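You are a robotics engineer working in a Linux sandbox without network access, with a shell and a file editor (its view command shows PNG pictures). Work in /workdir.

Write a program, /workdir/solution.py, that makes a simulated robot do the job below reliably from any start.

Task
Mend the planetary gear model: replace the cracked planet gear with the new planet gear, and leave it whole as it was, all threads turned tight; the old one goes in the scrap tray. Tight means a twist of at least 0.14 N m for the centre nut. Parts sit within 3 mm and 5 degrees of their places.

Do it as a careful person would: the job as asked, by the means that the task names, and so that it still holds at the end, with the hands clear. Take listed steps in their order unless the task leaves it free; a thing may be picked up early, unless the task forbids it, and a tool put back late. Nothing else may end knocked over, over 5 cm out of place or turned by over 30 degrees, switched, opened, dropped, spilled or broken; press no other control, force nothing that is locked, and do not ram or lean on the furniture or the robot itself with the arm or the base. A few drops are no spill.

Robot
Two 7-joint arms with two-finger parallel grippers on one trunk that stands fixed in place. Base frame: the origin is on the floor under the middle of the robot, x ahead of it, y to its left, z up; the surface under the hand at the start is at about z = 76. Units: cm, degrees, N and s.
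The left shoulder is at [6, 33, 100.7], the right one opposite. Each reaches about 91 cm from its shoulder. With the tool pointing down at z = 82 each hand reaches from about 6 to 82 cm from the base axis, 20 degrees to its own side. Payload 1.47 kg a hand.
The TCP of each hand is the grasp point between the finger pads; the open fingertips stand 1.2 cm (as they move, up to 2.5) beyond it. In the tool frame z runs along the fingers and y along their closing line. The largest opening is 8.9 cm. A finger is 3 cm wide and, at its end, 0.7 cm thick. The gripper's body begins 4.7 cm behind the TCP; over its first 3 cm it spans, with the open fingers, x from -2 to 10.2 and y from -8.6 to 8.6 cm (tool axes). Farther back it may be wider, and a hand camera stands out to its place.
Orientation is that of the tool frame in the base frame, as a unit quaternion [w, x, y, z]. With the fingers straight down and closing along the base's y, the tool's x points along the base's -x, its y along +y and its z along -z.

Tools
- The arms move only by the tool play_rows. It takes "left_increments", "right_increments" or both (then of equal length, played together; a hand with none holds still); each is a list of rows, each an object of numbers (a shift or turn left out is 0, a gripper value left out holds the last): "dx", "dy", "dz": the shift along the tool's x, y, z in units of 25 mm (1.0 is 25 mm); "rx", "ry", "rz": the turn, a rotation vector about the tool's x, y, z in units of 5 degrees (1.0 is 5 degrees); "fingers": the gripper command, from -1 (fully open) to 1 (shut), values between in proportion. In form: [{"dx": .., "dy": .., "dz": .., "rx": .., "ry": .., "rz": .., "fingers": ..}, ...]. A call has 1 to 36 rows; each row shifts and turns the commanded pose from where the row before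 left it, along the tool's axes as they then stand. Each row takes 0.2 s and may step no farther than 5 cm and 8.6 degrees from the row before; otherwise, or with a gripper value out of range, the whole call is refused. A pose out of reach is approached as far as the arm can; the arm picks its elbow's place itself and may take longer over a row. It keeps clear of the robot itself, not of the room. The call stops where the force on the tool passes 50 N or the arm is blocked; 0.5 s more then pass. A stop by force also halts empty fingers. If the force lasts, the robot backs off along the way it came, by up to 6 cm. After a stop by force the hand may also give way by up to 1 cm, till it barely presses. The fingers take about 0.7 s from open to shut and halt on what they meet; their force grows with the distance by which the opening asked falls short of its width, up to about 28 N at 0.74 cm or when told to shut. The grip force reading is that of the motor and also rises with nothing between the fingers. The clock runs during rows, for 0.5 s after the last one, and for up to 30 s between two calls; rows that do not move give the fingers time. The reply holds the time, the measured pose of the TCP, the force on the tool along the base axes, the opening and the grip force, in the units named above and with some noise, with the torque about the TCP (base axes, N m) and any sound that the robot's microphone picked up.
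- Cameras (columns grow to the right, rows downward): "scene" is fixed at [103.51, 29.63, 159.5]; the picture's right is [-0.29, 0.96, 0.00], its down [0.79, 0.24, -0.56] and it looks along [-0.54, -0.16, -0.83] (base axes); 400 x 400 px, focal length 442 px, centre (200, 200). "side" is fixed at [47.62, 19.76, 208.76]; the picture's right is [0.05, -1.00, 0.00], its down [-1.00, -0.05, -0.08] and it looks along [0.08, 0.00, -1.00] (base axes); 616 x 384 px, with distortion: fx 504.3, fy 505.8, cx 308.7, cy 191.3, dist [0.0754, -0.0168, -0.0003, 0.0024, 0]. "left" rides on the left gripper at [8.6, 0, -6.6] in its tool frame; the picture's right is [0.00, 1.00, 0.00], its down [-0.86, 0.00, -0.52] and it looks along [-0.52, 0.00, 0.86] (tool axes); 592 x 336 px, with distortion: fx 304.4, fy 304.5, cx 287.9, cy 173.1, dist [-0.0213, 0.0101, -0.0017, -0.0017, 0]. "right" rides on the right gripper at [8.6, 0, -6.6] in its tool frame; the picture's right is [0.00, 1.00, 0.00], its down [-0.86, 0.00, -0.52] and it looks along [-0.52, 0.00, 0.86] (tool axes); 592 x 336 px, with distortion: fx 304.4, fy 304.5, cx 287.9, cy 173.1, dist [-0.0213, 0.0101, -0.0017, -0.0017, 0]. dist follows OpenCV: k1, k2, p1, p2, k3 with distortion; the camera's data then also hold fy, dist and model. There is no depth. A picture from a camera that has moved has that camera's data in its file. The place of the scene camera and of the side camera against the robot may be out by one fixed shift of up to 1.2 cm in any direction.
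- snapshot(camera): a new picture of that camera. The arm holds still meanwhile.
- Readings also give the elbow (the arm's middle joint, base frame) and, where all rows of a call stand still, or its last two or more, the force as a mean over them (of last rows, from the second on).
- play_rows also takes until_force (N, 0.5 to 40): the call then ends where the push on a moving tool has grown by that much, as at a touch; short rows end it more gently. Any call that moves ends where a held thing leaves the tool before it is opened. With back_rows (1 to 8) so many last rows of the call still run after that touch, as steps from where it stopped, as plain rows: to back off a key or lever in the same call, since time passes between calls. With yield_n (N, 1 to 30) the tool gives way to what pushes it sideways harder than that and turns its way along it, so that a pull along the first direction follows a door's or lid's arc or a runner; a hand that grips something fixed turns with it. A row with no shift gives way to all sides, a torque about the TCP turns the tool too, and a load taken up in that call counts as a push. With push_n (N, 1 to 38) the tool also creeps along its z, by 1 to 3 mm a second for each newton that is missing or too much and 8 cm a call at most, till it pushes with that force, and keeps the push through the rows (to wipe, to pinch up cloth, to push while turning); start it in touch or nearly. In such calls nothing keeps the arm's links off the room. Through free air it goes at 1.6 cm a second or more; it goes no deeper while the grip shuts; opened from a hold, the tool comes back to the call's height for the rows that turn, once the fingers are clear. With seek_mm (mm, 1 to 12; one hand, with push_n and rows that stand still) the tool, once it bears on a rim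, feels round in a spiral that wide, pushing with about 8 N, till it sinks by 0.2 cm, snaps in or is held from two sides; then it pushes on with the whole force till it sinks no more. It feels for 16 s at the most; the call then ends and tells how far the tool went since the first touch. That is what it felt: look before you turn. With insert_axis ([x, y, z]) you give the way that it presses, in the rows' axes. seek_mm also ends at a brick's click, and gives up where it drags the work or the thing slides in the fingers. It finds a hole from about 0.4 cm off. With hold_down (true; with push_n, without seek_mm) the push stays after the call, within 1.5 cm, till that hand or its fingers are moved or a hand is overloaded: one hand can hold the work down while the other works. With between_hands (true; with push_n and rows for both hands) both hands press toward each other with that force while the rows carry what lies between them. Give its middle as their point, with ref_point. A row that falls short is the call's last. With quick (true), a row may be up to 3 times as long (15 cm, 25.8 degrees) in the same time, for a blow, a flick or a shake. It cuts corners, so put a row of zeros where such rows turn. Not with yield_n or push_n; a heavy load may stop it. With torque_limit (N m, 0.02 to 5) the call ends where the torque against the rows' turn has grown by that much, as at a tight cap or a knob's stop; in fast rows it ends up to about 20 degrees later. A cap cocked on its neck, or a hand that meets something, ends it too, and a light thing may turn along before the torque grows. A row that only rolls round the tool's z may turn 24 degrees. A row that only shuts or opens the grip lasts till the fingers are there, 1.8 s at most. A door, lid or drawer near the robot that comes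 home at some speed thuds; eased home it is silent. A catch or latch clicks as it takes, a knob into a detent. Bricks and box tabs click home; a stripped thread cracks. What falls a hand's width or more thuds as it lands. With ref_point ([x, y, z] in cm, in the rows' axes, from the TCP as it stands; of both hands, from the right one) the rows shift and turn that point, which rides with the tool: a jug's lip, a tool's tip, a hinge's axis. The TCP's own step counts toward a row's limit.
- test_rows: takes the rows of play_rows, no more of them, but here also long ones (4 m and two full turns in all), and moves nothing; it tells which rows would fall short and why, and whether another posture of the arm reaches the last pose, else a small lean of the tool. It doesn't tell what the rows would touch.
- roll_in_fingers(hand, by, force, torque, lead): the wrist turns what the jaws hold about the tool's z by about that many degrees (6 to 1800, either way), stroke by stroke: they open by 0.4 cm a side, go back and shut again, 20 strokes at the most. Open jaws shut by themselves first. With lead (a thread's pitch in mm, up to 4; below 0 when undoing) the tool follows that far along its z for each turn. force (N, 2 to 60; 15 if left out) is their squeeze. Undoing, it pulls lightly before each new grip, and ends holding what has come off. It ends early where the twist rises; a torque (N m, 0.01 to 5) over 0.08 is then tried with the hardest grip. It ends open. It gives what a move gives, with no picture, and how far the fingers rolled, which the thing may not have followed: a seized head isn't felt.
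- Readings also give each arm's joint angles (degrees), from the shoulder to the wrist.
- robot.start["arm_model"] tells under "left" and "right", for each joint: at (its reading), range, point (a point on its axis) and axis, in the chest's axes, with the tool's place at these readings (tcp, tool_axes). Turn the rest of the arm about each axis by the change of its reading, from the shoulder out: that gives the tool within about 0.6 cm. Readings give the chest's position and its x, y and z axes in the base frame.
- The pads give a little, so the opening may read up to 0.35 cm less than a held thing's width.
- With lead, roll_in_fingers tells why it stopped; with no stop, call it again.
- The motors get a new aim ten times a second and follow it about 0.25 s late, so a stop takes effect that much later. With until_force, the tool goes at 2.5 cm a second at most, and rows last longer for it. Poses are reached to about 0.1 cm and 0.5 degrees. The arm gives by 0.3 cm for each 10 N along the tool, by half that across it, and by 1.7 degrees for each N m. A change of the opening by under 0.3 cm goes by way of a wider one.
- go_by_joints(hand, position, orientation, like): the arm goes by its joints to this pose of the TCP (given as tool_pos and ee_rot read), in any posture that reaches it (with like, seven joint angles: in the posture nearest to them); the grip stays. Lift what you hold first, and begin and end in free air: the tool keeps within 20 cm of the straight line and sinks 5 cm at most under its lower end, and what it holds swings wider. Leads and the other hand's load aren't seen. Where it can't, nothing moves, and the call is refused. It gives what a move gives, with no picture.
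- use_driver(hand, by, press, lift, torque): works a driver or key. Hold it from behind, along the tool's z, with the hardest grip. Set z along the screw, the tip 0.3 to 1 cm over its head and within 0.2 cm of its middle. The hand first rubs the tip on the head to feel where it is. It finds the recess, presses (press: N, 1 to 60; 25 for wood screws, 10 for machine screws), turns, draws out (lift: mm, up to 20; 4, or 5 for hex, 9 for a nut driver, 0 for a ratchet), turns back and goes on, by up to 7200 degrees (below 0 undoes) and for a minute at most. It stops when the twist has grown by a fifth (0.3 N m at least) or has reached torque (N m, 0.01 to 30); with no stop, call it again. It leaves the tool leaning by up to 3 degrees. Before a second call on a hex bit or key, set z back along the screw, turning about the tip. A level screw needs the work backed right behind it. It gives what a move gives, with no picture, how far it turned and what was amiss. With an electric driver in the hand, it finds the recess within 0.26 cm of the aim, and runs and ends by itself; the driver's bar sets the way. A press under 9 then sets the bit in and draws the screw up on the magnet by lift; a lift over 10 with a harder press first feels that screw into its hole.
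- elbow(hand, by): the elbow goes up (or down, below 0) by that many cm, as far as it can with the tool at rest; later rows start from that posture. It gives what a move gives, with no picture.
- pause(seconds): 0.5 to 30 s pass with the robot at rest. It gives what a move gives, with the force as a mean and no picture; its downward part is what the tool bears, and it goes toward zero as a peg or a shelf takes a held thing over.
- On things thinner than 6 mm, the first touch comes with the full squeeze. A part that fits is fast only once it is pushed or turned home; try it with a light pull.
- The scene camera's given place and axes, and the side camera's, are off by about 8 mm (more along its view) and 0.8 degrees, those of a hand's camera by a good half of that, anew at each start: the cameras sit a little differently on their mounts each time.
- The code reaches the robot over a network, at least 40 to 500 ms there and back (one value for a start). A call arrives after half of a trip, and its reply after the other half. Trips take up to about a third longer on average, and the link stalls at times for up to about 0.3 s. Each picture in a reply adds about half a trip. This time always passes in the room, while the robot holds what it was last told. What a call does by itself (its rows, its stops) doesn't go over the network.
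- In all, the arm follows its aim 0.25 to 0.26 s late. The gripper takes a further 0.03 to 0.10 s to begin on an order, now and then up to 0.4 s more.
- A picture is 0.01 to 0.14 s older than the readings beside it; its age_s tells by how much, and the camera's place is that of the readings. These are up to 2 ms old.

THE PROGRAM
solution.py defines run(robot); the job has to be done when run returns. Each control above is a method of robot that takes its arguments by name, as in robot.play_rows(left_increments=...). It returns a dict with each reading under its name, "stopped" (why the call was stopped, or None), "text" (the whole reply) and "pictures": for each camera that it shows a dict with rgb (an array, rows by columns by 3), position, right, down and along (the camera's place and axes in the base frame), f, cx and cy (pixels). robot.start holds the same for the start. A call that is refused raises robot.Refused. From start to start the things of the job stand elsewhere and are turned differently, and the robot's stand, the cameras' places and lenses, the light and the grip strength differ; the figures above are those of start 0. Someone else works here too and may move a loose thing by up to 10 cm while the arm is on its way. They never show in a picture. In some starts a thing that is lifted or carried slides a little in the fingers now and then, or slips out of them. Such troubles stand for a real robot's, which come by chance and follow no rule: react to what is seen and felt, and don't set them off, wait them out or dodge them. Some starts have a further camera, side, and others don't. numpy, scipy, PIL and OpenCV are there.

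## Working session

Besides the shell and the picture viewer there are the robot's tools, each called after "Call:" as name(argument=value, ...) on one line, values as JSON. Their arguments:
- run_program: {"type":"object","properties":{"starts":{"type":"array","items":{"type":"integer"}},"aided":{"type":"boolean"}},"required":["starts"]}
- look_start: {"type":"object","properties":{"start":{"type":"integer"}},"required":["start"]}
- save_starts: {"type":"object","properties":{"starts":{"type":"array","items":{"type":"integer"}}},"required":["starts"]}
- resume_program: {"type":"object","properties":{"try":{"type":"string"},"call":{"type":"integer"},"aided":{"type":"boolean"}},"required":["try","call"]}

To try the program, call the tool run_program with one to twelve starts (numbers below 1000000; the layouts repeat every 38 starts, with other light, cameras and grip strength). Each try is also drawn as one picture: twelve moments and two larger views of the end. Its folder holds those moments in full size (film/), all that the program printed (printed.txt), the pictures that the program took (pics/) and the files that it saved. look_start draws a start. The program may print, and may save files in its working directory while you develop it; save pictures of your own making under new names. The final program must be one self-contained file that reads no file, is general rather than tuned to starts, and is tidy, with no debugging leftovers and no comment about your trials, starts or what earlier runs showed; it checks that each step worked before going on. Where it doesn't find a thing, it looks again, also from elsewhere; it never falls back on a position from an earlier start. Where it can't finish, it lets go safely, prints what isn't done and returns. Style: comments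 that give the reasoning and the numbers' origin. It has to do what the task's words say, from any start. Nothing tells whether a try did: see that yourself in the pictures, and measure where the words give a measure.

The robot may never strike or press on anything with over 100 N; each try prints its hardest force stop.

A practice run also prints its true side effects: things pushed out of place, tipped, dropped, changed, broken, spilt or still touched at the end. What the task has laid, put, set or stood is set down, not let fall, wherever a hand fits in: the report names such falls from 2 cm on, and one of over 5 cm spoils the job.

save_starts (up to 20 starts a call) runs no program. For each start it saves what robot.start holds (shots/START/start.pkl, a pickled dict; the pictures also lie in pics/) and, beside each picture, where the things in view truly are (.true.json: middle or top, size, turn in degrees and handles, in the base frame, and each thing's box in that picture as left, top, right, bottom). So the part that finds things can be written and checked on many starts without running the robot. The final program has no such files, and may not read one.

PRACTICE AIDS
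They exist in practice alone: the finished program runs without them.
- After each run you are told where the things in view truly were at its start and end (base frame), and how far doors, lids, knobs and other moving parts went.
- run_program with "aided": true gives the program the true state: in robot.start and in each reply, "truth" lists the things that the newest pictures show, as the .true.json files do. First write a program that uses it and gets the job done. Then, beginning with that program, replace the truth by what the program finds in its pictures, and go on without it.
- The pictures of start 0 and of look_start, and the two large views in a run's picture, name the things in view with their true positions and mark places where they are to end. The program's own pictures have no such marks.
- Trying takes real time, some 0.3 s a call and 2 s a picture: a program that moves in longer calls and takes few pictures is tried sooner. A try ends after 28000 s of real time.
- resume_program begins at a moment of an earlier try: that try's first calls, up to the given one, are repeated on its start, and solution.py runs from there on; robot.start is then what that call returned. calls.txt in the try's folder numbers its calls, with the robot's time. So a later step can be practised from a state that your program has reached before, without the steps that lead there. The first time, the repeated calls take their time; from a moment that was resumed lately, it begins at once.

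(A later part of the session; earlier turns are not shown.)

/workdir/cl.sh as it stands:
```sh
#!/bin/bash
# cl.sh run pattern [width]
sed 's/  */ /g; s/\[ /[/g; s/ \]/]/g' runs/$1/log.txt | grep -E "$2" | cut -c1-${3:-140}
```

```bash
cd /workdir; cat dev/a2_scene.py
```

```text
# ---------------------------------------------------------------------------
# Looking: keeps track of where everything is
# ---------------------------------------------------------------------------

# TCP height over the table at which a held gear, 3.75 under it, clears the post by 1 cm.
CARRY = 15.0
# Points whose views from above cover the table within reach.
LOOKOUTS = [(62, 15), (62, 42), (62, -12), (44, 15), (78, 15), (44, 42), (44, -12), (76, 42), (72, -12)]
# A right fit finds over 0.7 of an outline in a near view, a wrong one under 0.5.
GOOD_SHARE, SURE_SHARE = 0.48, 0.7


class Scene:
    def __init__(self, robot, arm):
        self.robot, self.arm = robot, arm
        self.model = Model()
        self.loose = {}  # where each thing that is neither mounted nor held was last seen
        self.held = self.grasp = None  # the part in the fingers, and its pose in the tool frame
        self.fallen = set()  # parts that have left the fingers and have not been seen upright since
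        self.map = self.last_overview = None
        self.mount = np.zeros(6)
        self.camera_in_tool = camera_pose(robot.start["pictures"][arm.hand]).seen_from(Body(None, arm.p, arm.R))

    def look(self):
        picture = self.robot.snapshot(camera=self.arm.hand)["pictures"][self.arm.hand]
        # The picture's own position is up to 0.1 cm at odds with the reading that the arm is steered by.
        tool = Body(None, self.arm.p, camera_pose(picture).R @ self.camera_in_tool.R.T)
        view = View(picture, self.camera_in_tool.carried_by(tool), self.mount)
        view.tool, view.in_hand = tool, finger_bodies(tool.p, tool.R, self.arm.width)
        dev_view(self, view)  # dev
        return view

    def others(self, thing=None, view=None):
        """All known bodies but this thing's; with a view, the held part's too."""
        bodies = self.model.bodies(without=thing) if RING in self.loose else []
        bodies += [body for key, body in self.loose.items() if key not in (thing, RING)]
        if view and self.held not in (None, thing):
            bodies.append(self.grasp.carried_by(view.tool))
        return bodies

    def top_over(self, points, without):
        """The height of the table, or of the highest known thing but one, at each point."""
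        tops = [body.top_over(points) for body in self.others(without)]
        return np.maximum(self.model.table, np.max(tops, 0))

    def rise(self):
        arm, height = self.arm, self.model.table + CARRY
        if arm.aim[2] < height - 0.01:
            arm.go(at_height(arm.aim, height), None, self.needed_lean(at_height(arm.aim, height), arm.lean), step=2)

    def needed_lean(self, p, otherwise=(0, 0)):
        angle = self.arm.lean_to_reach(p)
        return lean_towards(self.arm.azimuth(p), angle) if angle else otherwise

    def hover(self, p, yaw=None):
        """Bring the hand over p at carrying height; where it has to lean, the camera goes outside."""
        arm = self.arm
        self.rise()
        p = at_height(p, self.model.table + CARRY)
        middle, play = arm.middle_yaw(p), 0 if arm.lean_to_reach(p) > 6 else arm.ROLL
        yaw = np.clip(arm.yaw if yaw is None else yaw, middle - play, middle + play)
        arm.go(p, yaw, self.needed_lean(p), rest=2)

    def overview(self, xy):
        """A picture from 43 cm up; the lean of 25 degrees sets the camera nearly straight down."""
        arm = self.arm
        self.rise()
        outward = arm.azimuth(at_height(xy, 0))
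        distance = min(flat_distance(xy, arm.shoulder), 72)
        arm.open_to(8.9)
        arm.go(at_height(arm.shoulder + distance * unit(outward), self.model.table + 33),
               outward + 180, lean_towards(outward, 25), rest=2)
        return self.look()

    # -- the model ---------------------------------------------------------

    def survey(self):
        """Find the model, calibrate the camera on it and measure how its parts stand."""
        arm, model = self.arm, self.model
        centre = self.locate(RING).p
        middle, views, rings = arm.middle_yaw(centre), [], []
        arm.open_to(8.9)
        for yaw in middle + np.array([-135, -45, 45, 135]):
            self.hover(centre, yaw)
            views.append(self.look())
            rings.append(self.recognise(views[-1], RING, centre, 3))
            if rings[-1] is None:
                raise Mishap("the model is no longer where it was seen")
        # The camera's error turns with the hand, so it drops out of the mean of four ways round.
        centre = at_height(np.mean([ring.p for ring in rings], 0), model.table)
        shift = np.mean([(centre - ring.p) @ view.camera.R for ring, view in zip(rings, views)], 0)
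        self.mount = self.mount + np.r_[shift, 0, 0, 0]
        # Only views with a lean tell the table's height from the camera's.
        for side in (90, -90):
            outward = arm.azimuth(centre)
            arm.go(centre + [0, 0, CARRY] - 4 * unit(outward + side) - 2 * unit(outward),
                   middle, lean_towards(outward + side, 20), rest=3)
            views.append(self.look())
        self.hover(centre)
        for view in views:
            view.set_mount(self.mount)
        model.state[:4] = [*centre, rings[0].yaw]
        model.mounted = [OLD_GEAR, SPIDER, CRANK, COLLAR, NUT]
        self.calibrate(views, model.frame, (8, 5, 3, 2))
        for index, period, part in ((Model.CARRIER, 120, SPIDER), (Model.SUN, 360, CRANK), (Model.NUT, 60, NUT)):
            self.scan(views[:2], index, np.arange(0, period, 2.0), lambda state: [model.seat(part, state)])
        self.scan(views[:2], Model.PLANETS, np.arange(0, 24, 2.0),
                  lambda state: [model.planet(pin, state) for pin in range(3)])
        shares = self.calibrate(views, model.bodies, (3, 2, 1.5))
        note("survey", self.mount.round(2), model.state.round(2), np.round(shares, 2))  # dev
        dev_overlay("survey", views[1], model.bodies())  # dev
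        if min(shares[0], *shares[-4:]) < 0.4:
            raise Mishap("the model does not look as expected")
        self.find_cracked_gear(views[:4])
        self.map = TableMap(model.axis)

    def scan(self, views, index, angles, bodies):
        """Set one angle of the model's state to the value that suits the pictures best."""
        def score(angle):
            self.model.state[index] = angle
            return sum(edge_score(view, bodies(self.model.state)) for view in views)
        self.model.state[index] = max(angles, key=score)

    def calibrate(self, views, bodies, reaches):
        def scene(x, view):
            view.set_mount(x[:6])
            return bodies(x[6:]), []
        # The task gives the camera's error as about 0.5 cm and 0.5 degrees.
        x, shares = fit_edges(views, scene, np.r_[self.mount, self.model.state],
                              [0.5] * 6 + [1, 1, 0.3, 3, 3, 3, 3, 3], reaches)
        self.mount, self.model.state = x[:6], x[6:]
        return shares

    def find_cracked_gear(self, views):
        """The cracked gear is the faded one; the sound ones are orange like the new one."""
        model = self.model
        above = [model.seat(part) for part in (SPIDER, CRANK, COLLAR, NUT)]
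        orange = [np.mean([colour_share(view, model.planet(pin, model.state), NEW_GEAR.hue, above)
                           for view in views]) for pin in range(3)]
        note("orange", np.round(orange, 2))  # dev
        faded, second, _ = np.argsort(orange)
        if orange[faded] > 0.6 * orange[second]:
            raise Mishap("no planet gear stands out as the cracked one")
        model.state[Model.CARRIER] += 120 * faded

    def track_model(self, view):
        """Update the model from a near view; the board is loose and the gears turn freely."""
        model = self.model
        hiding = self.others(RING, view)[len(model.bodies()):]

        def refit():
            # The gears turn together, by x[8]; against each other they have a degree of play.
            def state(x):
                return start + x[:8] + x[8] * Model.TRAIN
            start = model.state
            x, shares = fit_edges([view], lambda x, _: (model.bodies(state(x)), hiding), np.zeros(9),
                                  [0.3, 0.3, 0.001, 2, 0.2, 1, 1, 4, 2])
            model.state = state(x)
            note("   model", model.state.round(2), np.round(shares, 2))  # dev
            return shares[0], max(shares[2:4])

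        before = model.state.copy()
        ring, planets = refit()
        if ring < 0.5:
            dev_overlay("model", view, model.bodies())  # dev
            model.state = before
            found = self.locate(RING)
            model.state[[0, 1, 3]] = [*found.p[:2], found.yaw]
            raise Mishap("the model has been moved")
        if planets < 0.4:
            dev_overlay("train", view, model.bodies())  # dev
            states = [model.state + angle * Model.TRAIN for angle in np.arange(-20, 20.1, 0.5)]
            model.state = max(states, key=lambda state: edge_score(view, model.bodies(state)[2:], hiding))
            refit()
        self.loose[RING] = model.frame(model.state)[0]

    def raised_gear(self):
        """Look at the open gear train: the kind, body and lift of a gear that is out of mesh, if any."""
        self.hover(self.model.axis)
        view = self.look()
        self.track_model(view)
        return self.raised_in(view)

    def raised_in(self, view):
        bodies = self.model.bodies()
        for part, seat in zip((NEW_GEAR, NEW_GEAR, SUN_GEAR), bodies[2:5]):
            hiding = [body for body in bodies if body is not seat]
            share = fit_body(view, seat, [0.02, 0.02, 0.02, 1, 1, 2], hiding)[1]
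            note("   in mesh", round(share, 2))  # dev
            if share > SURE_SHARE:
                continue
            # It then rests on the teeth of the ring or a planet (0.9 cm up), or on both (1.8).
            guesses = [seat.moved(np.array([0, 0, lift, 0, 0, turn])) for lift in np.arange(0.5, 2.1, 0.1)
                       for turn in np.linspace(-12, 12, 9) * (1.25 if part is SUN_GEAR else 1)]
            guesses.sort(key=lambda body: -edge_score(view, [body]))
            body, better = max((fit_body(view, guess, [0.02, 0.02, 0.2, 2, 2, 4], hiding) for guess in guesses[:4]),
                               key=lambda found: found[1])
            note("   raised?", (body.p - seat.p).round(2), round(better, 2))  # dev
            dev_overlay("raised", view, [body], hiding)  # dev
            if better > max(share + 0.15, GOOD_SHARE):
                return part, body, body.p[2] - seat.p[2]
        return None

    # -- single things -----------------------------------------------------

    def standing(self, shift):
        """How far a guess at a standing thing may be out; its height is sure after the survey."""
        return [shift, shift, 0.01 if self.map else 1.0, 0.01, 0.01, 8]

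    def confirm(self, view, thing, guess, sigma):
        """The thing's body if it is near the guess, else None."""
        hiding = [] if thing is RING else self.others(thing, view)
        if colour_share(view, guess, thing.hue, hiding) < 0.3:
            return None
        body, share = fit_body(view, guess, sigma, hiding)
        if thing is RING:
            # The ring fits nearly as well a tooth further on, so the board settles its yaw.
            yaw = max(body.yaw + np.arange(84) * 360 / 84,
                      key=lambda yaw: edge_score(view, self.model.frame([*body.p, yaw])))
            body, share = fit_body(view, Body(RING.shape, body.p, yaw), sigma)
        colour = colour_share(view, body, thing.hue, hiding)
        note("   confirm", thing.name, body.p.round(2), round(body.yaw, 1), "tilt", round(body.tilt, 1), "share", round(share, 2), "colour", round(colour, 2))  # dev
        dev_overlay(thing.name, view, [body], hiding)  # dev
        # The tray's rim is round and glossy, so from near by less of it shows as an edge.
        return body if share > GOOD_SHARE - 0.1 * (thing is TRAY) and colour > 0.5 else None

    def support(self, p):
        """Height of what a loose thing at p lies on: the tray's floor, the board or the table."""
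        floors = [(self.model.frame(self.model.state)[1], BOARD_TOP), (self.loose.get(TRAY), TRAY_FLOOR)]
        for body, height in floors:
            if body and np.isfinite(body.top_over(p)):
                return self.model.table + height
        return self.model.table

    def sightings(self, view, thing, centre, radius):
        """Likely upright poses of the thing, best first."""
        poses = likely_poses(view, thing, at_height(centre, self.model.table), radius)
        if self.map is None and radius < 20:
            # Before the survey the camera may be 2 cm off along its view, which tells in a near one.
            poses = [likely_poses(view, thing, at_height(centre, self.model.table + lift), radius)[0]
                     for lift in np.arange(-2.4, 2.5, 0.4)]
            poses.sort(key=lambda pose: -fit_body(view, pose, self.standing(0.5))[1])
        if isinstance(thing, Part):
            for pose in poses:
                # Seen from one place, a thing on something higher lies nearer along the same ray.
                face = view.project(pose.p + [0, 0, thing.face])
                level = self.support(view.on_plane(face, self.model.table + BOARD_TOP))
                pose.p = view.on_plane(face, level + thing.face) - [0, 0, thing.face]
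            poses = [pose for pose in poses if flat_distance(pose.p, self.model.axis) > RING_RADIUS]
        return [pose for pose in poses if colour_share(view, pose, thing.hue) > 0.4]

    def recognise(self, view, thing, centre, radius):
        for guess in self.sightings(view, thing, centre, radius):
            body = self.confirm(view, thing, guess, self.standing(0.5))
            if body:
                return body
        return None

    def on_its_shaft(self, view, part):
        """The part's body if it is on its post or pin, seated or stuck higher up."""
        seat = self.model.seat(part)
        hiding = self.others(part, view)
        guesses = [seat.moved(np.array([0, 0, lift, 0, 0, turn]))
                   for lift in np.arange(0, part.entries[0] - part.seat + 0.1, 0.1)
                   for turn in {NUT: range(0, 60, 10), CRANK: range(-14, 15, 2)}.get(part, [0])]
        guesses.sort(key=lambda body: -edge_score(view, [body], hiding))
        sigma = [0.02, 0.02, 0.3, 1.5, 1.5, 4]
        guess = max([seat, *guesses[:3]], key=lambda body: fit_body(view, body, sigma, hiding)[1])
        return self.confirm(view, part, guess, sigma)

    def record(self, thing, body):
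        """Note that the thing has been seen seated in the model, or loose, or (None) not at all."""
        model = self.model
        if thing in model.mounted:
            model.mounted.remove(thing)
        if thing is not RING:
            self.loose.pop(thing, None)
        if body is None:
            return
        seat = isinstance(thing, Part) and model.is_on_shaft(thing, body) and model.seat(thing)
        if seat and body.p[2] - seat.p[2] < 0.15 and body.tilt < 5:
            model.mounted.append(thing)
            if thing is CRANK:
                model.play = wrap(body.yaw - seat.yaw)
        else:
            self.loose[thing] = body

    def inspect(self, thing, p):
        """Look for the thing from right over p, and note where it is."""
        self.hover(p)
        view = self.look()
        body = None
        if isinstance(thing, Part) and flat_distance(p, self.model.axis) < RING_RADIUS:
            self.track_model(view)
            body = self.on_its_shaft(view, thing)
        body = body or self.recognise(view, thing, p, 10)
        self.record(thing, body)
        return body

    def search(self, thing, xy):
        """Look for the thing, standing upright, within 30 cm of xy."""
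        view = self.overview(xy)
        for guess in self.sightings(view, thing, xy, 30):
            guess, share = fit_body(view, guess, self.standing(1))
            note("   sighting", thing.name, guess.p.round(1), round(share, 2))  # dev
            body = share > 0.35 and self.arm.lean_to_reach(guess.p) < 40 and self.inspect(thing, guess.p)
            if body:
                return body
        return None

    def examine(self, part, p):
        """Look for the part near p from three sides, whichever way it lies: a score and its body."""
        arm, others, views = self.arm, self.others(part), []
        for turn in (-120, 0, 120):
            self.hover(p + 4 * unit(arm.azimuth(p) + turn), arm.middle_yaw(p) + turn)
            views.append(self.look())

        def fit(guess):
            change, (share,) = fit_edges(views, lambda x, _: ([guess.moved(x)], others), np.zeros(6),
                                         [0.4] * 3 + [10] * 3, (5, 3, 2, 1.5))
            body = guess.moved(change)
            colour = np.mean([colour_share(view, body, part.hue, others) for view in views])
            sunk = np.any([body.cloud[:, 2] < self.model.table - 0.1,
                           *(other.contains(body.cloud) for other in others)], 0).mean()
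            note("     fit", body.p.round(2), "tilt", round(body.tilt), "share", round(share, 2), "colour", round(colour, 2), "sunk", round(sunk, 2))  # dev
            # Some parts look much the same upside down; they are then taken to be upright.
            possible = share > GOOD_SHARE and colour > 0.5 and sunk < 0.06
            return possible * (share + 0.08 * (body.tilt < 90)), body

        guesses = tumbled_poses(views, part, at_height(p, self.top_over(p, part) + 1.5),
                                lambda points: self.top_over(points, part))
        guesses += [*self.sightings(views[1], part, p, 5), self.model.seat(part)]
        score, body = max(map(fit, guesses), key=lambda found: found[0])
        note("   examined", part.name, p.round(1), body.p.round(2), "tilt", round(body.tilt), "score", round(score, 2))  # dev
        for view in views: dev_overlay("fallen " + part.name, view, [body], others)  # dev
        return score, body

    def find_fallen(self, part, p):
        """Examine the places where the part's colour has turned up, and p, where it was lost."""
        xy, before = self.last_overview
        view = self.overview(xy)
        # What lies on something higher is nearer along the same ray.
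        places = [view.on_plane(view.project(place), self.top_over(place, part) + 1)
                  for place in changed_places(before, view, at_height(xy, self.model.table), part.hue)]
        note("   changes", np.round(places, 1).tolist(), "lost at", p.round(1))  # dev
        score, body = 0, None
        for place in [*sorted(places, key=lambda place: flat_distance(place, p)), p]:
            if score < SURE_SHARE and self.arm.lean_to_reach(place) < 40:
                score, body = max((score, body), self.examine(part, place), key=lambda found: found[0])
        if not score:
            return None
        level = self.support(body.p)
        standing = body.tilt < 5 and abs(body.p[2] - level) < 0.15
        if standing:
            body = Body(part.shape, at_height(body.p, level), body.yaw)
        if standing or self.model.is_on_shaft(part, body):
            self.fallen.discard(part)
        else:
            self.fallen.add(part)
        self.record(part, body)
        return body

    def locate(self, thing):
        """Where the thing is now: looks where it was last seen, then ever more widely."""
        last = self.model.seat(thing) if thing in self.model.mounted else self.loose.get(thing)
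        body = None
        if last and thing not in self.fallen:
            body = self.inspect(thing, last.p) or self.search(thing, last.p)
        if last and isinstance(thing, Part) and self.last_overview:
            body = body or self.find_fallen(thing, last.cloud.mean(0))
        if body:
            return body
        self.fallen.discard(thing)
        for xy in sorted(LOOKOUTS, key=lambda xy: flat_distance(xy, last.p)) if last else LOOKOUTS:
            body = self.search(thing, xy)
            if body:
                return body
        raise Unfinished(f"the {thing.name} is nowhere to be seen")

    # -- the table ---------------------------------------------------------

    def map_table(self, xy):
        """Bring the map up to date around xy; the fingers hide what is over 11 cm nearer than the hand."""
        xy = xy - 9 * unit(self.arm.azimuth(xy))
        view = self.overview(xy)
        self.last_overview = xy, view
        self.map.update(view, self.others())
        dev_map(self, view)  # dev

    def parking_spot(self, part):
        """The middle of a bare spot near the model with room for the part and the open fingers."""
        grid = self.map.grid
        taken = self.map.relief(self.others(part)) > 0
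        from_model = np.linalg.norm(grid - self.model.axis, axis=2)
        from_shoulder = np.linalg.norm((grid - self.arm.shoulder)[..., :2], axis=2)
        # Under 15 cm the gripper's body would meet the crank; over 68 the arm is nearly stretched.
        in_range = (from_model > 15) & (from_shoulder > 30) & (from_shoulder < 68)
        # Best is near the model, yet with the gripper's body (11 cm) off clutter and the table's edge.
        cost = from_model - 0.7 * np.minimum(self.map.distance_to(self.map.clutter), 11)
        # The big parts that are still to come off have the first choice.
        for candidate in [big for big in (SPIDER, CRANK) if big in self.model.mounted and big is not part] + [part]:
            room = self.map.distance_to(taken)
            usable = in_range & (room > candidate.room)
            if usable.any():
                spot = grid[usable][(cost - 1.5 * np.minimum(room, candidate.room + 1.5))[usable].argmin()]
                taken |= np.linalg.norm(grid - spot, axis=2) < candidate.room
        if not usable.any():
            raise Unfinished(f"there is no room on the table for the {part.name}")
        return spot
```

```bash
cd /workdir; sed -n 1,330p dev/a3_job.py
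```

```text
# ---------------------------------------------------------------------------
# Handling
# ---------------------------------------------------------------------------

UP = np.array([0.0, 0.0, 1.0])
# The thread: M8, right-handed; from tight, the nut comes free after 6.2 turns.
PITCH, THREAD_LENGTH = 0.125, 0.77
# Aiming this much too low presses on the nut with about 8 N. The board is loose and
# weighs only 8 N; without the press it would turn and wander along with the nut.
PRESS = 0.5
# The task asks for 0.14 N m. The twist rises to 0.2 over the thread's last 30 degrees,
# which is how the nut is found, and beyond that steeply.
TIGHT = 0.23
# Shifts along x and y, and turns (cm at the part's key), for a part that does not slip on.
NUDGES = [np.zeros(3)] * 2 + [size * sign * way for size in (0.06, 0.12, 0.18)
                              for way in np.eye(3)[::-1] for sign in (1, -1)]
# The fingers open this much wider than what they are to take.
SLACK = 1.3
# The hand leans about its closing line from 25 degrees with the camera down to 50 with it up;
# beyond that the camera or the wrist would come within 2 cm of the table.
LEANS = np.arange(-25, 51, 5)


def hand_points(width, slack):
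    """The outside of fingertips, knuckles, gripper body and wrist (tool frame), with margins."""
    def patch(x0, x1, y0, y1, z, spacing):
        x, y = np.meshgrid(np.arange(x0, x1 + 0.01, spacing), np.arange(y0, y1 + 0.01, spacing))
        half = np.c_[x.ravel(), y.ravel(), np.full(x.size, z)]
        return np.vstack([half, half * [1, -1, 1]])
    tip, opening = fingertip(width), width + slack
    return np.vstack([patch(-1.6, 1.6, width / 2 + 0.2, opening / 2 + 1.0, tip, 0.2),
                      patch(-2.0, 2.0, width / 2 + 0.3, opening / 2 + 4.5, tip - 4.2, 0.5),
                      patch(-2.5, 11.0, 0, 9.0, -4.7, 0.5),
                      *(np.c_[circle(2 + 0.45 * back), np.full(48, -back)] for back in range(8, 27))])


def righting_lean(grasp):
    """The lean that brings a part held like this nearest to upright, and the tilt that is left."""
    tilts = [grasp.carried_by(Body(None, np.zeros(3), tool_axes(0, lean_towards(180, angle)))).tilt
             for angle in LEANS]
    return LEANS[np.argmin(tilts)], min(tilts)


class Job:
    def __init__(self, robot):
        self.arm, self.other_arm = Arm(robot, "left"), Arm(robot, "right")
        self.scene = Scene(robot, self.arm)
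        self.model = self.scene.model
        self.as_found = self.first_sight = None
        self.rescues = []
        self.nut_tight = False

    # -- planning ----------------------------------------------------------

    def overlap(self, part, width, p, R):
        """How much higher the open hand would have to be to clear all but this part."""
        hand = p + hand_points(width, SLACK) @ R.T
        return max((self.scene.top_over(hand, part) - hand[:, 2]).max(), 0)

    def best_pose(self, part, poses, preferred_yaw):
        """Of the hand poses (p, yaw, lean) that the arm allows, a clear one near this yaw."""
        arm = self.arm

        def cost(pose):
            p, yaw, lean = pose
            R = tool_axes(yaw, lean)
            return (1e5 * (abs(yaw - arm.middle_yaw(p)) > arm.ROLL) + 1e4 * (not arm.reaches(p, R))
                    + 1e3 * min(self.overlap(part, part.width, p, R), 5) + abs(yaw - preferred_yaw))

        poses = [(p, arm.middle_yaw(p) + wrap(yaw - arm.middle_yaw(p)), lean) for p, yaw, lean in poses]
        note("   pose cost", round(min(map(cost, poses))))  # dev
        return min(poses, key=cost)

    def grip_pose(self, part, body):
        arm = self.arm
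        angle = arm.lean_to_reach(body.p + (part.tip + fingertip(part.width)) * UP)
        poses = []
        for yaw in body.yaw + part.grip_yaw + np.arange(0, 360, part.grip_period):
            # A lean is about the closing line, and brings a corner of the 3 cm wide fingertip lower.
            lean, corner = lean_towards(yaw + 180, angle), 1.5 * unit(angle)[1]
            closing = yaw + (90 if abs(wrap(yaw + 90 - body.yaw, 120)) < 1 else -90)
            tip = body.p + part.tip * UP + corner * (UP - unit(yaw)) + part.off_centre * unit(closing)
            poses.append((tip - fingertip(part.width) * tool_axes(yaw, lean)[:, 2], yaw, lean))
        if angle or part is CRANK:
            preferred = arm.middle_yaw(body.p)
        elif part.shape is GEAR and flat_distance(body.p, self.model.axis) < RING_RADIUS:
            preferred = arm.middle_yaw(body.p) + wrap(bearing(self.model.axis - body.p) - arm.middle_yaw(body.p))
        elif part is NUT and self.model.is_on_shaft(part, body):
            preferred = arm.middle_yaw(body.p) - arm.ROLL
        else:
            preferred = arm.yaw
        return self.best_pose(part, poses, preferred)

    def is_hemmed_in(self, part, body):
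        """Whether something leaves no room for the usual grip on a part that is off its shaft."""
        p, yaw, lean = self.grip_pose(part, body)
        return (not self.model.is_on_shaft(part, body)
                and self.overlap(part, part.width, p, tool_axes(yaw, lean)) > 0.1)

    def rescue_pose(self, part, body):
        """Hand pose and grip width for a part that lies awkwardly: clear, deep, and good for righting it."""
        arm, middle, choices = self.arm, body.cloud.mean(0), []
        yaws = arm.middle_yaw(middle) + np.arange(-arm.ROLL, arm.ROLL + 1, 5)
        for yaw, angle, aside in product(yaws, (-25, 0, 25), (0, -0.5, 0.5, -1, 1)):
            lean = lean_towards(yaw + 180, angle)
            R = tool_axes(yaw, lean)
            x, y, _ = ((body.cloud - middle) @ R).T
            y = y[np.abs(x - aside) < 1.8]
            width = np.ptp(y) + 0.2
            # The fingertips go 0.8 cm past its middle where there is room, and at least to it.
            p = middle + R @ [aside, (y.min() + y.max()) / 2, 0.8 - fingertip(width)]
            lift = self.overlap(part, width, p - 0.15 * UP, R)
            tilt = righting_lean(body.seen_from(Body(None, p, R)))[1]
            unfit = not arm.reaches(p, R) or width > 7.6
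            # A grip that has been tried in vain is not chosen again.
            tried = sum(np.linalg.norm(p - old[0]) < 0.4 and abs(wrap(yaw - old[1], 180)) < 12
                        for old in self.rescues)
            cost = 1e4 * unfit + 300 * max(lift - 0.8, 0) + 10 * (lift + abs(aside)) + tilt + 40 * tried
            choices.append((cost, (p + lift * UP, yaw, lean), width, p))
        _, pose, width, p = min(choices, key=lambda choice: choice[0])
        note("   rescue cost", round(_))  # dev
        self.rescues.append((p, pose[1]))
        return pose, width

    def placing_pose(self, target, period, preferred_yaw):
        """The hand pose that brings the held part to the target, turned by any multiple of period."""
        grasp, poses = self.scene.grasp, []
        for turn in np.arange(0, 360, period):
            R = rot_z(turn) @ target.R @ grasp.R.T
            poses.append((target.p - R @ grasp.p, *yaw_and_lean(R)))
        return self.best_pose(self.scene.held, poses, preferred_yaw)

    # -- picking -----------------------------------------------------------

    def close_on(self, body, pose, width):
        """From over the body, go down to the pose and shut the fingers."""
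        arm, (p, yaw, lean) = self.arm, pose
        above = at_height(p, arm.aim[2])
        arm.go(above, yaw, lean if arm.lean_to_reach(above) == 0 else None)
        arm.open_to(width + SLACK)
        arm.go(at_height(p, min(p[2] + np.ptp(body.cloud[:, 2]) + 1, above[2])), yaw, lean, step=2, rest=1)
        arm.go(p, step=0.4, until_force=6)
        arm.settle()
        arm.open_to(0)
        note("grip", arm.p, round(yaw), lean.round(), "w", round(width, 2), arm.width, "F", arm.reading("force"))  # dev

    def pick_fallen(self, part, body):
        arm, scene = self.arm, self.scene
        scene.fallen.add(part)
        scene.hover(body.cloud.mean(0))
        self.close_on(body, *self.rescue_pose(part, body))
        if arm.is_empty:
            raise Mishap(f"the fingers missed the {part.name}")
        scene.held, scene.grasp = part, scene.loose.pop(part).seen_from(Body(None, arm.p, arm.R))
        self.draw_off()

    def pick(self, part, body):
        arm, scene = self.arm, self.scene
        in_model = flat_distance(body.p, self.model.axis) < RING_RADIUS
        self.close_on(body, self.grip_pose(part, body), part.width)
        # The nut may be caught on its lobes, which are 0.3 cm wider than its flats.
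        if abs(arm.width - part.width) > 0.35:
            if not arm.is_empty and not in_model:
                scene.fallen.add(part)
            raise Mishap(f"the fingers missed the {part.name}")
        if part is NUT and self.model.is_on_shaft(part, body):
            body = self.unscrew(body)
        # While the part still rests on something, its height is known and one view fixes the rest.
        view = scene.look()
        tilt = 1.5 if in_model else 0.05
        centred = body.p + view.tool.R[:, 1] * ((view.tool.p - body.p) @ view.tool.R[:, 1]) * (part is not SPIDER)
        body, share = fit_body(view, Body(part.shape, centred, body.R), [0.2, 0.2, 0.01, tilt, tilt, 5],
                               scene.others(part))
        scene.held, scene.grasp = part, body.seen_from(view.tool)
        self.first_sight = self.seen_in_hand(view)
        note("   grasp", scene.grasp.p.round(2), "share", round(share, 2), "tilt", round(body.tilt, 1), "off axis", ((body.p - self.model.seat(part).p) @ view.tool.R).round(2) if in_model else "")  # dev
        dev_overlay("grasp " + part.name, view, [body], scene.others(part))  # dev
        scene.loose.pop(part, None)
        if part in self.model.mounted:
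            self.model.mounted.remove(part)
        self.draw_off()

    def held_body(self):
        return self.scene.grasp.carried_by(Body(None, self.arm.p, self.arm.R))

    def draw_off(self):
        """Lift the held part off its shaft, if any, never pulling as hard as the board weighs (8 N)."""
        arm, body = self.arm, self.held_body()
        if flat_distance(body.p, self.model.axis) > RING_RADIUS:
            return
        top = arm.aim[2] + max(self.model.table + self.scene.held.entries[0] + 0.4 - body.p[2], 0.1)
        for _ in range(6):
            if arm.move(at_height(arm.aim, top), step=0.4, until_force=5):
                return
            self.check_width()
            # The arm gives by 0.015 cm for each newton sideways, so this takes the side load off.
            arm.play([{}] * 3)
            arm.go(arm.aim + 0.015 * arm.reading("force") * [1, 1, 0])
        raise Mishap(f"the {self.scene.held.name} does not come off")

    def check_width(self):
        if self.arm.is_empty:
            raise Mishap("the part has left the fingers")

    def seen_in_hand(self, view):
        """Where the held part's outline lies in the picture, and the share of it found."""
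        expected = self.scene.grasp.carried_by(view.tool)
        body, share = fit_body(view, expected, [0.2, 0.2, 0.2, 4, 4, 4])
        dev_overlay("in hand", view, [body])  # dev
        rim = expected.shape.edges(1e3 * UP)[0]
        return view.project(body.to_base(rim)), share

    def check_grasp(self, view):
        """A slide along the line of sight hardly shows, so any slide calls for a fresh grip."""
        self.check_width()
        pixels, share = self.seen_in_hand(view)
        slide = np.linalg.norm(pixels - self.first_sight[0], axis=1).mean()
        note("   slide px", round(slide, 2), "share", round(share, 2), "w", self.arm.width)  # dev
        if slide > 2 or share < 0.7 * self.first_sight[1]:  # 2 px are 0.08 cm
            raise Mishap(f"the {self.scene.held.name} has slid in the fingers")

    # -- putting down ------------------------------------------------------

    def carry(self, p, yaw, lean, floor=0.0):
        """Bring the hand over p, keeping low so that a part that slips out cannot fall far."""
        arm, scene, table_map = self.arm, self.scene, self.scene.map
        part = scene.held
        # The hand cuts corners by about 0.5 cm; it keeps 0.75 off sideways and 1.2 above.
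        relief = self.model.table + 1.2 + np.maximum(
            cv2.dilate(table_map.relief(scene.others(part)), disk(3)), floor)
        points = np.vstack([hand_points(arm.width, 0), scene.grasp.cloud])
        length, angle = flat_distance(p, arm.aim), abs(yaw - arm.yaw) + np.linalg.norm(lean - arm.lean)
        shares = np.linspace(0, 1, int(max(length / 1.0, angle / 7.5)) + 2)
        poses = [(at_height(arm.aim + share * (p - arm.aim), 0), arm.yaw + share * (yaw - arm.yaw),
                  arm.lean + share * (lean - arm.lean)) for share in shares]
        lowest = []
        for place, *turn in poses:
            hand = place + points @ tool_axes(*turn).T
            lowest.append((table_map.read(relief, hand) - hand[:, 2]).max())
        # The way climbs and sinks by 1.5 cm a row at the most.
        rows_apart = np.abs(np.subtract.outer(np.arange(len(poses)), np.arange(len(poses))))
        heights = np.max(lowest - 1.5 * np.maximum(rows_apart - 1, 0), axis=1)
        note("   carry", np.round(length), round(angle), (heights - self.model.table).round().astype(int)[::3])  # dev
        arm.follow([(at_height(place, z), *turn) for (place, *turn), z in zip(poses, heights)])
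        self.check_width()

    def release(self):
        arm, scene = self.arm, self.scene
        part = scene.held
        scene.held, scene.loose[part] = None, self.held_body()
        arm.open_to(arm.width + SLACK)
        scene.rise()

    def set_down(self, p):
        """Go down until the held part touches, which it should do with the hand at p."""
        arm = self.arm
        if arm.aim[2] > p[2] + 1.5:
            arm.go(p + 1.5 * UP, step=0.5, rest=1, until_force=5)
        if arm.move(p - 1.5 * UP, step=0.15, until_force=3):
            raise Mishap("nothing is under the part")
        self.check_width()
        note("   touch", round(arm.p[2] - p[2], 2))  # dev
        self.release()

    def upright_pose(self, part, spot):
        # The crank goes back one way round only, so it is laid down the way it sits in the model.
        seated = self.model.seat(part).R
        target = Body(part.shape, spot - at_height(seated @ part.shape.middle, 0) * (part is CRANK), seated)
        turned_as_seated = yaw_and_lean(target.R @ self.scene.grasp.R.T)[0]
        middle = self.arm.middle_yaw(spot)
        preferred = middle + wrap(turned_as_seated - middle) if part is CRANK else self.arm.yaw
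        return self.placing_pose(target, 15, preferred)

    def righting_pose(self, part, spot):
        """Leans a part that was taken up askew towards upright; let go, it tips onto its base."""
        arm, grasp, poses = self.arm, self.scene.grasp, []
        angle = righting_lean(grasp)[0]
        for yaw in arm.middle_yaw(spot) + np.arange(-150, 151, 30):
            lean = lean_towards(yaw + 180, angle)
            cloud = grasp.cloud @ tool_axes(yaw, lean).T
            poses.append((spot - at_height(cloud.mean(0), cloud[:, 2].min()), yaw, lean))
        return self.best_pose(part, poses, arm.middle_yaw(spot) + 60)

    def park(self, part):
        spot = self.scene.parking_spot(part)
        p, yaw, lean = (self.righting_pose if part in self.scene.fallen else self.upright_pose)(part, spot)
        note("   park", spot.round(1), round(yaw), lean.round())  # dev
        self.carry(p, yaw, lean)
        self.set_down(p)

    def scrap(self, part):
        arm, scene = self.arm, self.scene
        for _ in range(3):
            tray = scene.loose[TRAY]
            # The tray has 2.6 cm to spare around the gear; 1.5 of them may save a lean.
            spot = tray.p + TRAY_FLOOR * UP
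            if arm.lean_to_reach(spot + 8 * UP):
                spot = spot - 1.5 * unit(arm.azimuth(spot))
            p, yaw, lean = self.placing_pose(Body(part.shape, spot, 0), 15, arm.yaw)
            if arm.lean_to_reach(p + 4 * UP):
                yaw, lean = arm.middle_yaw(p), scene.needed_lean(p + 4 * UP)
                p = at_height(spot - tool_axes(yaw, lean) @ scene.grasp.p, p[2])
            self.carry(p, yaw, lean, floor=TRAY.shape.height)
            seen = scene.recognise(scene.look(), TRAY, tray.p, 10)
            if seen is None:
                break
            scene.loose[TRAY] = seen
            if flat_distance(seen.p, tray.p) < 0.7:
                return self.set_down(p)
        raise Mishap("the scrap tray is not where it was")

    # -- mounting ----------------------------------------------------------

    def seating_pose(self, part):
        arm, seat = self.arm, self.model.seat(part)
        middle = arm.middle_yaw(seat.p)
        if part is NEW_GEAR:
            preferred = middle + wrap(bearing(self.model.axis - seat.p) - middle)
        else:
            preferred = middle + arm.ROLL if part is NUT else arm.yaw
        p, yaw, lean = self.placing_pose(seat, part.period, preferred)
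        if np.linalg.norm(lean) > 6 or abs(yaw - middle) > arm.ROLL:
            raise Mishap(f"the {part.name} needs another grip")
        return p, yaw, lean

    def push_down(self, z):
        """Go down to z gently; a side load from a chamfer stops the hand too, so it tries on."""
        arm = self.arm
```

```bash
cd /workdir; sed -n 331,630p dev/a3_job.py
```

```text
        for _ in range(4):
            before = arm.p[2]
            if arm.move(at_height(arm.aim, z), step=0.25, until_force=4):
                break
            self.check_width()
            if before - arm.p[2] < 0.05:
                break
        return arm.p[2] - z

    def slip_on(self, part, rest_height):
        """Lower the held part over its shaft, stage by stage, until it rests at that height."""
        arm, scene = self.arm, self.scene
        heights = [entry + 0.2 for entry in part.entries] + [rest_height - 0.15]
        p, yaw, lean = self.seating_pose(part)
        self.carry(p, yaw, lean)
        arm.go(p + (heights[0] + 0.3 - part.seat) * UP, step=0.5, rest=2, until_force=5)
        view = scene.look()
        self.check_grasp(view)
        scene.track_model(view)
        p, yaw, lean = self.seating_pose(part)
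        for stage, (upper, lower) in enumerate(zip(heights, heights[1:])):
            # The first stage is a round hole. Once on its pin, the gear can only turn.
            guided = part is NEW_GEAR and stage > 0
            for dx, dy, turn in NUDGES:
                if (turn and stage == 0) or ((dx or dy) and guided):
                    continue
                start = at_height(arm.aim, p[2]) if guided else p + [dx, dy, 0]
                arm.go(start + (upper - part.seat) * UP, yaw + np.degrees(turn / part.key), lean, rest=1)
                if not guided:
                    arm.settle()
                short = self.push_down(p[2] + lower - part.seat)
                note("   stage", part.name, stage, np.round([dx, dy, turn], 2), "short", round(short, 2), "off(tool)", ((arm.p - p) @ arm.R)[:2].round(2), "F", arm.reading("force") @ arm.R.round())  # dev
                if short < 0.27:
                    break
            else:
                if part is CRANK and stage > 0:
                    # The sun may have jumped a tooth, which shows only in its hexagon, half a flat on.
                    self.model.state[Model.SUN] += 30 * np.sign((self.as_found - self.model.state)[Model.SUN])
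                raise Mishap(f"the {part.name} does not go on")

    def mount(self, part):
        self.slip_on(part, part.seat)
        turn = (self.as_found - self.model.state)[Model.SUN]
        if part is CRANK and abs(turn) > 1.5:
            # Turning the crank back to where it stood brings all the gears back with it.
            self.arm.go(None, self.arm.yaw + turn, turn=2, torque_limit=0.15)
            self.model.state += Model.TRAIN * turn / Model.TRAIN[Model.SUN]
        self.release()

    def remesh(self, part, body, lift):
        """Turn a gear that rests on other teeth, step by step, until it goes down between them."""
        arm = self.arm
        if part is SUN_GEAR:
            # Closing on the hexagon turns the sun to the angle that it ought to have.
            body = Body(SUN, body.p, self.model.state[3] + self.model.state[Model.SUN])
        self.close_on(body, self.grip_pose(part, body), part.width)
        start, yaw = arm.aim, arm.yaw
        for turn in sorted(range(-12, 13, 3), key=abs):
            arm.go(start + 0.15 * UP, yaw + turn, rest=1)
            short = self.push_down(start[2] - lift - 0.15)
            note("   remesh", turn, round(short, 2))  # dev
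            if short < 0.4:
                break
        arm.open_to(part.width + SLACK)
        self.scene.rise()

    # -- the nut -----------------------------------------------------------

    def turn_nut(self, yaw, turn=23.0, **options):
        """Turn the gripped nut to this yaw, pressing on it and following the thread."""
        arm, start, before = self.arm, self.arm.aim, self.arm.yaw
        arm.go(start - PRESS * UP, step=0.25)
        through = arm.move(arm.aim + PITCH * (yaw - before) / 360 * UP, yaw, turn=turn, **options)
        note("   turned", round(before), round(arm.yaw), "w", arm.width, "F", arm.reading("force"), "M", arm.reading("moment")[2], "dp", (arm.p - start).round(2))  # dev
        arm.go(start + PITCH * (arm.yaw - before) / 360 * UP, step=0.25)
        self.check_nut()
        return through

    def regrip_nut(self, direction):
        """Open, turn back by whole flats as far as the wrist allows, and grip again.

        Returns the torque sensor's reading with the fingers open.
        """
        arm, axis = self.arm, self.model.axis
        limit = arm.middle_yaw(axis) - direction * arm.ROLL
        arm.open_to(NUT.width + SLACK)
        arm.go(at_height(axis, arm.aim[2]), limit + direction * ((direction * (arm.yaw - limit)) % 60), (0, 0), turn=23)
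        arm.settle()
        zero = arm.twist(1)
        arm.open_to(0)
        self.check_nut()
        return zero

    def nut_is_free(self):
        """A light pull: the nut either comes along or is held by the thread."""
        arm, low = self.arm, self.arm.aim
        free = arm.move(low + 0.5 * UP, step=0.1, until_force=3)
        self.check_nut()
        arm.go(low)
        note("   pull", free)  # dev
        return free

    def check_nut(self):
        if abs(self.arm.width - NUT.width) > 0.45:
            raise Mishap("the nut has left the fingers")

    def unscrew(self, body):
        """Undo the gripped nut until it is free. Returns its body, still in the fingers."""
        arm = self.arm
        grasp = body.seen_from(Body(None, arm.aim, tool_axes(arm.yaw)))
        free_at = arm.aim[2] + THREAD_LENGTH - (body.p[2] - self.model.seat(NUT).p[2])
        self.nut_tight = False
        self.turn_nut(arm.yaw + 40, turn=4)
        for _ in range(12):
            self.turn_nut(arm.middle_yaw(body.p) + arm.ROLL)
            if arm.aim[2] > free_at - 2 * PITCH and self.nut_is_free():
                return grasp.carried_by(Body(None, arm.p, arm.R))
            self.regrip_nut(1)
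        raise Mishap("the nut does not come off")

    def screw_on(self, part):
        arm, scene = self.arm, self.scene
        self.slip_on(part, part.seat + THREAD_LENGTH + 0.05)
        end = arm.middle_yaw(self.model.axis) - arm.ROLL
        for _ in range(3):
            self.push_down(arm.aim[2] - 0.2)
            self.turn_nut(max(arm.yaw - 90, end), turn=15)
            if not self.nut_is_free():
                break
        else:
            raise Mishap("the nut's thread does not catch")
        scene.held, scene.loose[NUT] = None, self.model.seat(NUT)
        self.run_down()

    def run_down(self):
        """Screw the nut down its thread, stroke by stroke, and tighten it."""
        arm = self.arm
        end = arm.middle_yaw(self.model.axis) - arm.ROLL
        zeros = []
        for stroke in range(16):
            if stroke > 1:
                # The board follows the grip, so this also takes it back to where it stood.
                self.model.state[:2] += np.clip((self.as_found - self.model.state)[:2], -0.07, 0.07)
            zeros.append(self.regrip_nut(-1))
            # One call of 36 rows at 7 degrees; from 0.1 N m the hand then stops 10 degrees short of tight.
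            limit = np.clip(0.1 + np.mean(zeros) - arm.twist(2), 0.05, 0.15)
            if self.turn_nut(max(arm.yaw - 240, end + 45), turn=7, torque_limit=float(limit)):
                continue
            if self.tighten(np.mean(zeros)):
                arm.open_to(NUT.width + SLACK)
                self.scene.rise()
                return
        raise Mishap("the nut does not come tight")

    def tighten(self, zero):
        """Turn on in small steps, feeling the twist; False if it does not build up."""
        arm, start = self.arm, self.arm.aim
        arm.go(start - PRESS * UP, step=0.25)
        twists = [0.0]
        for _ in range(28):
            arm.go(None, arm.yaw - (1.0 if max(twists) > 0.15 else 2.0))
            twists.append(arm.twist(2) - zero)
            if twists[-1] > TIGHT:
                twists[-1] = arm.twist(4) - zero
            note("   twist", round(arm.yaw, 1), round(twists[-1], 3))  # dev
            if twists[-1] > TIGHT or (len(twists) > 12 and max(twists) < 0.1):
                break
        arm.go(start, step=0.25)
        self.nut_tight = max(twists[-1], np.mean(twists[-5:]) + 0.05) > TIGHT
        return self.nut_tight

    # -- the steps ---------------------------------------------------------

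    def back_off(self):
        """After a mishap: keep a part that is still held, else open; then go straight up."""
        arm, scene = self.arm, self.scene
        arm.play([{}] * 3)
        if scene.held and arm.is_empty:
            scene.fallen.add(scene.held)
            scene.loose[scene.held], scene.held = self.held_body(), None
        if scene.held:
            self.draw_off()
        else:
            arm.open_to(max(arm.width + 0.8, 4))
            scene.rise()

    def let_go(self):
        """Put down whatever is held, in a free place or else right below, and take the hand away."""
        arm, scene = self.arm, self.scene
        with suppress(Mishap, Unfinished):
            self.back_off()
            if scene.held:
                self.park(scene.held)
        with suppress(Mishap):
            if scene.held:
                arm.move(at_height(arm.aim, self.model.table + 2.5), step=0.25, until_force=3)
                self.release()
            scene.rise()
            arm.go(arm.aim + 6 * UP, None, scene.needed_lean(arm.aim + 6 * UP))

    def attempt(self, what, step):
        """Repeat the step until it says that all is well."""
        note("=====", what, "t", self.arm.reply["time_s"])  # dev
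        upset = False
        for _ in range(12):
            try:
                if upset:
                    self.back_off()
                upset = False
                if step():
                    return
            except Mishap as mishap:
                print(f"While {what}: {mishap}; trying again.")
                note("MISHAP", what, mishap)  # dev
                upset = True
        raise Unfinished(f"{what} did not succeed")

    def bring(self, part, put, arrived):
        """Take the part and put it; whether a fresh look then shows that it has arrived."""
        scene = self.scene
        if scene.held:
            self.park(scene.held)
        # Drawing a part off can lift the gears next to it out of mesh.
        raised = put == self.mount and CRANK not in self.model.mounted and scene.raised_gear()
        if raised:
            self.remesh(*raised)
            return False
        if part not in scene.fallen:
            far_end = scene.locate(TRAY) if part is OLD_GEAR else scene.loose.get(part)
            scene.map_table((self.model.axis + far_end.p) / 2 if far_end else self.model.axis)
        body = scene.locate(part)
        if arrived(part, body):
            return True
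        if part in scene.fallen or self.is_hemmed_in(part, body):
            self.pick_fallen(part, body)
            self.park(part)
            return False
        self.pick(part, body)
        put(part)
        return arrived(part, scene.locate(part))

    def is_parked(self, part, body):
        return part not in self.scene.fallen and flat_distance(body.p, self.model.axis) > 12

    def is_scrapped(self, part, body):
        tray = self.scene.loose.get(TRAY)
        return tray is not None and (np.abs(tray.to_local(body.p)[:2]) < [5, 4]).all()

    def is_mounted(self, part, body):
        return part in self.model.mounted and (part is not NUT or self.nut_tight)

    def get_ready(self):
        # The right hand starts over the work area, so it moves to its own side first.
        self.other_arm.unwind(self.other_arm.shoulder + [30, -3, 10])
        self.arm.unwind(self.arm.shoulder + [40, -5, 10])
        return True

    def survey(self):
        scene = self.scene
        scene.survey()
        self.as_found = self.model.state.copy()
        scene.locate(TRAY)
        scene.locate(NEW_GEAR)
        scene.map_table(self.model.axis + 18 * unit(0))
        return True

    def steps(self):
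        """The job: what each step is, and a function that tells whether it has been done."""
        def bring(part, put, arrived):
            return lambda: self.bring(part, put, arrived)

        scrap = bring(OLD_GEAR, self.scrap, self.is_scrapped)
        return [("getting ready", self.get_ready), ("surveying the table", self.survey),
                *((f"taking the {part.name} off", bring(part, self.park, self.is_parked))
                  for part in (NUT, COLLAR, CRANK, SPIDER)),
                ("scrapping the cracked gear", scrap),
                *((f"putting the {part.name} on", bring(part, self.mount, self.is_mounted))
                  for part in (NEW_GEAR, SPIDER, CRANK, COLLAR)),
                ("screwing the nut on", bring(NUT, self.screw_on, self.is_mounted)),
                ("checking that the cracked gear is still in the tray", scrap)]


def run(robot):
    dev_start(robot)  # dev
    job = Job(robot)
    steps = job.steps()
    try:
        while steps:
            job.attempt(*steps[0])
            del steps[0]
        print("The gear model is mended.")
    except Unfinished as reason:
        print(f"Stopped because {reason}. Not done: {'; '.join(what for what, _ in steps)}.")
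    finally:
        job.let_go()
    dev_end(job)  # dev
```

```bash
cd /workdir; ./cl.sh 028_start35 "=====|UNMESHED|DETECT|raised|MISHAP|STOP|stage|model \[" 170 | sed -n '/putting the new planet/,$p' | grep -v "stage.*short -\?0\.[01]" | tail -70
```

```text
===== putting the new planet gear on t 733.5
 model [61.73 16.03 76. -89.56 -3.93 7.28 41.53 2.] [0.91 0.91 0.87 0.77 0.72 0.88 0.73]
 model [61.73 16.06 76. -89.67 -3.7 7.07 42.51 2.] [0.9 0.88 0.74 0.93 0.2 0.71 0.69]
 model [61.7 16.06 76. -89.67 -4.21 7.48 40.45 2.] [0.91 0.97 0.84 0.88 0.76 0.94 0.92]
===== probe ((4, 15),) t 793.4
 model [61.7 16.09 76. -89.64 -4.51 7.62 39.69 2.] [0.87 1. 0.83 0.88 0.67 0.93 0.81 0.76]
UNMESHED 4 15
 model [61.73 16.04 76. -89.6 -4.46 7.38 40.31 2.] [0.85 1. 0.84 0.81 0.5 0.94 0.48 0.75]
 raised? [0. -0. 0.97] 0.85
DETECT ('sun gear', np.float64(0.97))
 model [61.69 16.06 76. -89.56 -6.21 10.93 31.76 2.] [0.87 1. 0.82 0.9 0.76 0.93 0.85 0.77]
DETECT None
===== putting the spider on t 848.5
 model [61.69 16.06 76. -89.57 -6.2 11. 31.22 2.] [0.87 1. 0.82 0.9 0.78 0.93 0.87 0.76]
 model [61.69 16.07 76. -89.64 -6.13 10.97 31.1 2.] [0.82 0.82 0.76 0.87 0.7 0.62 0.71 0.82]
 model [61.66 16.07 76. -89.54 -6.2 11.01 30.68 2.] [0.72 0.83 0.76 0.82 0.74 0.78 0.69 0.88]
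===== probe ((4, -15),) t 905.0
 model [61.66 16.04 76. -89.58 -6. 10.92 31.3 2.] [0.77 0.8 0.8 0.88 0.61 0.64 0.71 0.78 0.92]
UNMESHED 4 -15
 model [61.67 16. 76. -89.59 -6.22 11.16 30.28 2.] [0.7 0.98 0.71 0.82 0.43 0.7 0.5 0.77 0.9]
 raised? [-0. -0. 1.02] 0.71
DETECT ('sun gear', np.float64(1.02))
 model [61.67 16.03 76. -89.56 -7.39 13.63 24.66 2.] [0.77 0.89 0.71 0.81 0.65 0.65 0.69 0.76 0.93]
DETECT None
===== putting the sun crank on t 970.2
 model [61.67 16.02 76. -89.55 -7.43 13.86 23.93 2.] [0.76 0.9 0.74 0.84 0.64 0.62 0.69 0.81 0.92]
 model [61.69 16.03 76. -89.57 -7.49 13.97 23.71 2.] [0.87 0.99 0.77 0.84 0.87 0.77 0. 0.72 0.88]
 model [61.68 16.01 76. -89.67 -1.08 1.89 52.79 2.] [0.82 1. 0.68 0.75 0.74 0.76 0.69 0.78 0.86]
===== putting the crank collar on t 1021.9
 model [61.68 16.04 76. -89.59 -1.22 1.67 52.39 2.] [0.77 0.87 0.73 0.67 0.81 0.72 0.81 0.91 0.82 0.73]
 model [61.69 16.05 76. -89.52 -1.34 1.69 52.21 2.] [0.75 0.83 0.75 0.76 0.72 0.7 0.69 0.9 0.87 0.74]
===== screwing the nut on t 1071.3
MISHAP screwing the nut on the fingers missed the centre nut
 STOP 1112.3 OUT OF REACH ['left hand out of reach, approached as far as the arm can: row 2 (row 2: the arm is stretched; short '] [67.71 -1.54 91.2] w 8.84
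MISHAP screwing the nut on the left hand was stopped
MISHAP screwing the nut on the centre nut needs another grip
 model [61.68 16.05 76. -89.66 -1.19 1.77 52.6 2.11] [0.85 0.89 0.77 0.8 0.33 0.57 0.67 0.86 0.79 0.81 0.8]
 STOP 1426.5 stopped in row 21 (left hand): the torque grew by the amount asked; the commanded pose is now the measured one [] [61.7 16.03 87.23] w 2.59
 model [61.82 15.97 76. -89.77 -1.35 1.76 50.7 2.14] [0.76 1. 0.65 0.85 0.4 0.76 0.33 0.79 0.84 0.43 0.95]
===== checking that the cracked gear is still in the tray t 1470.7
```

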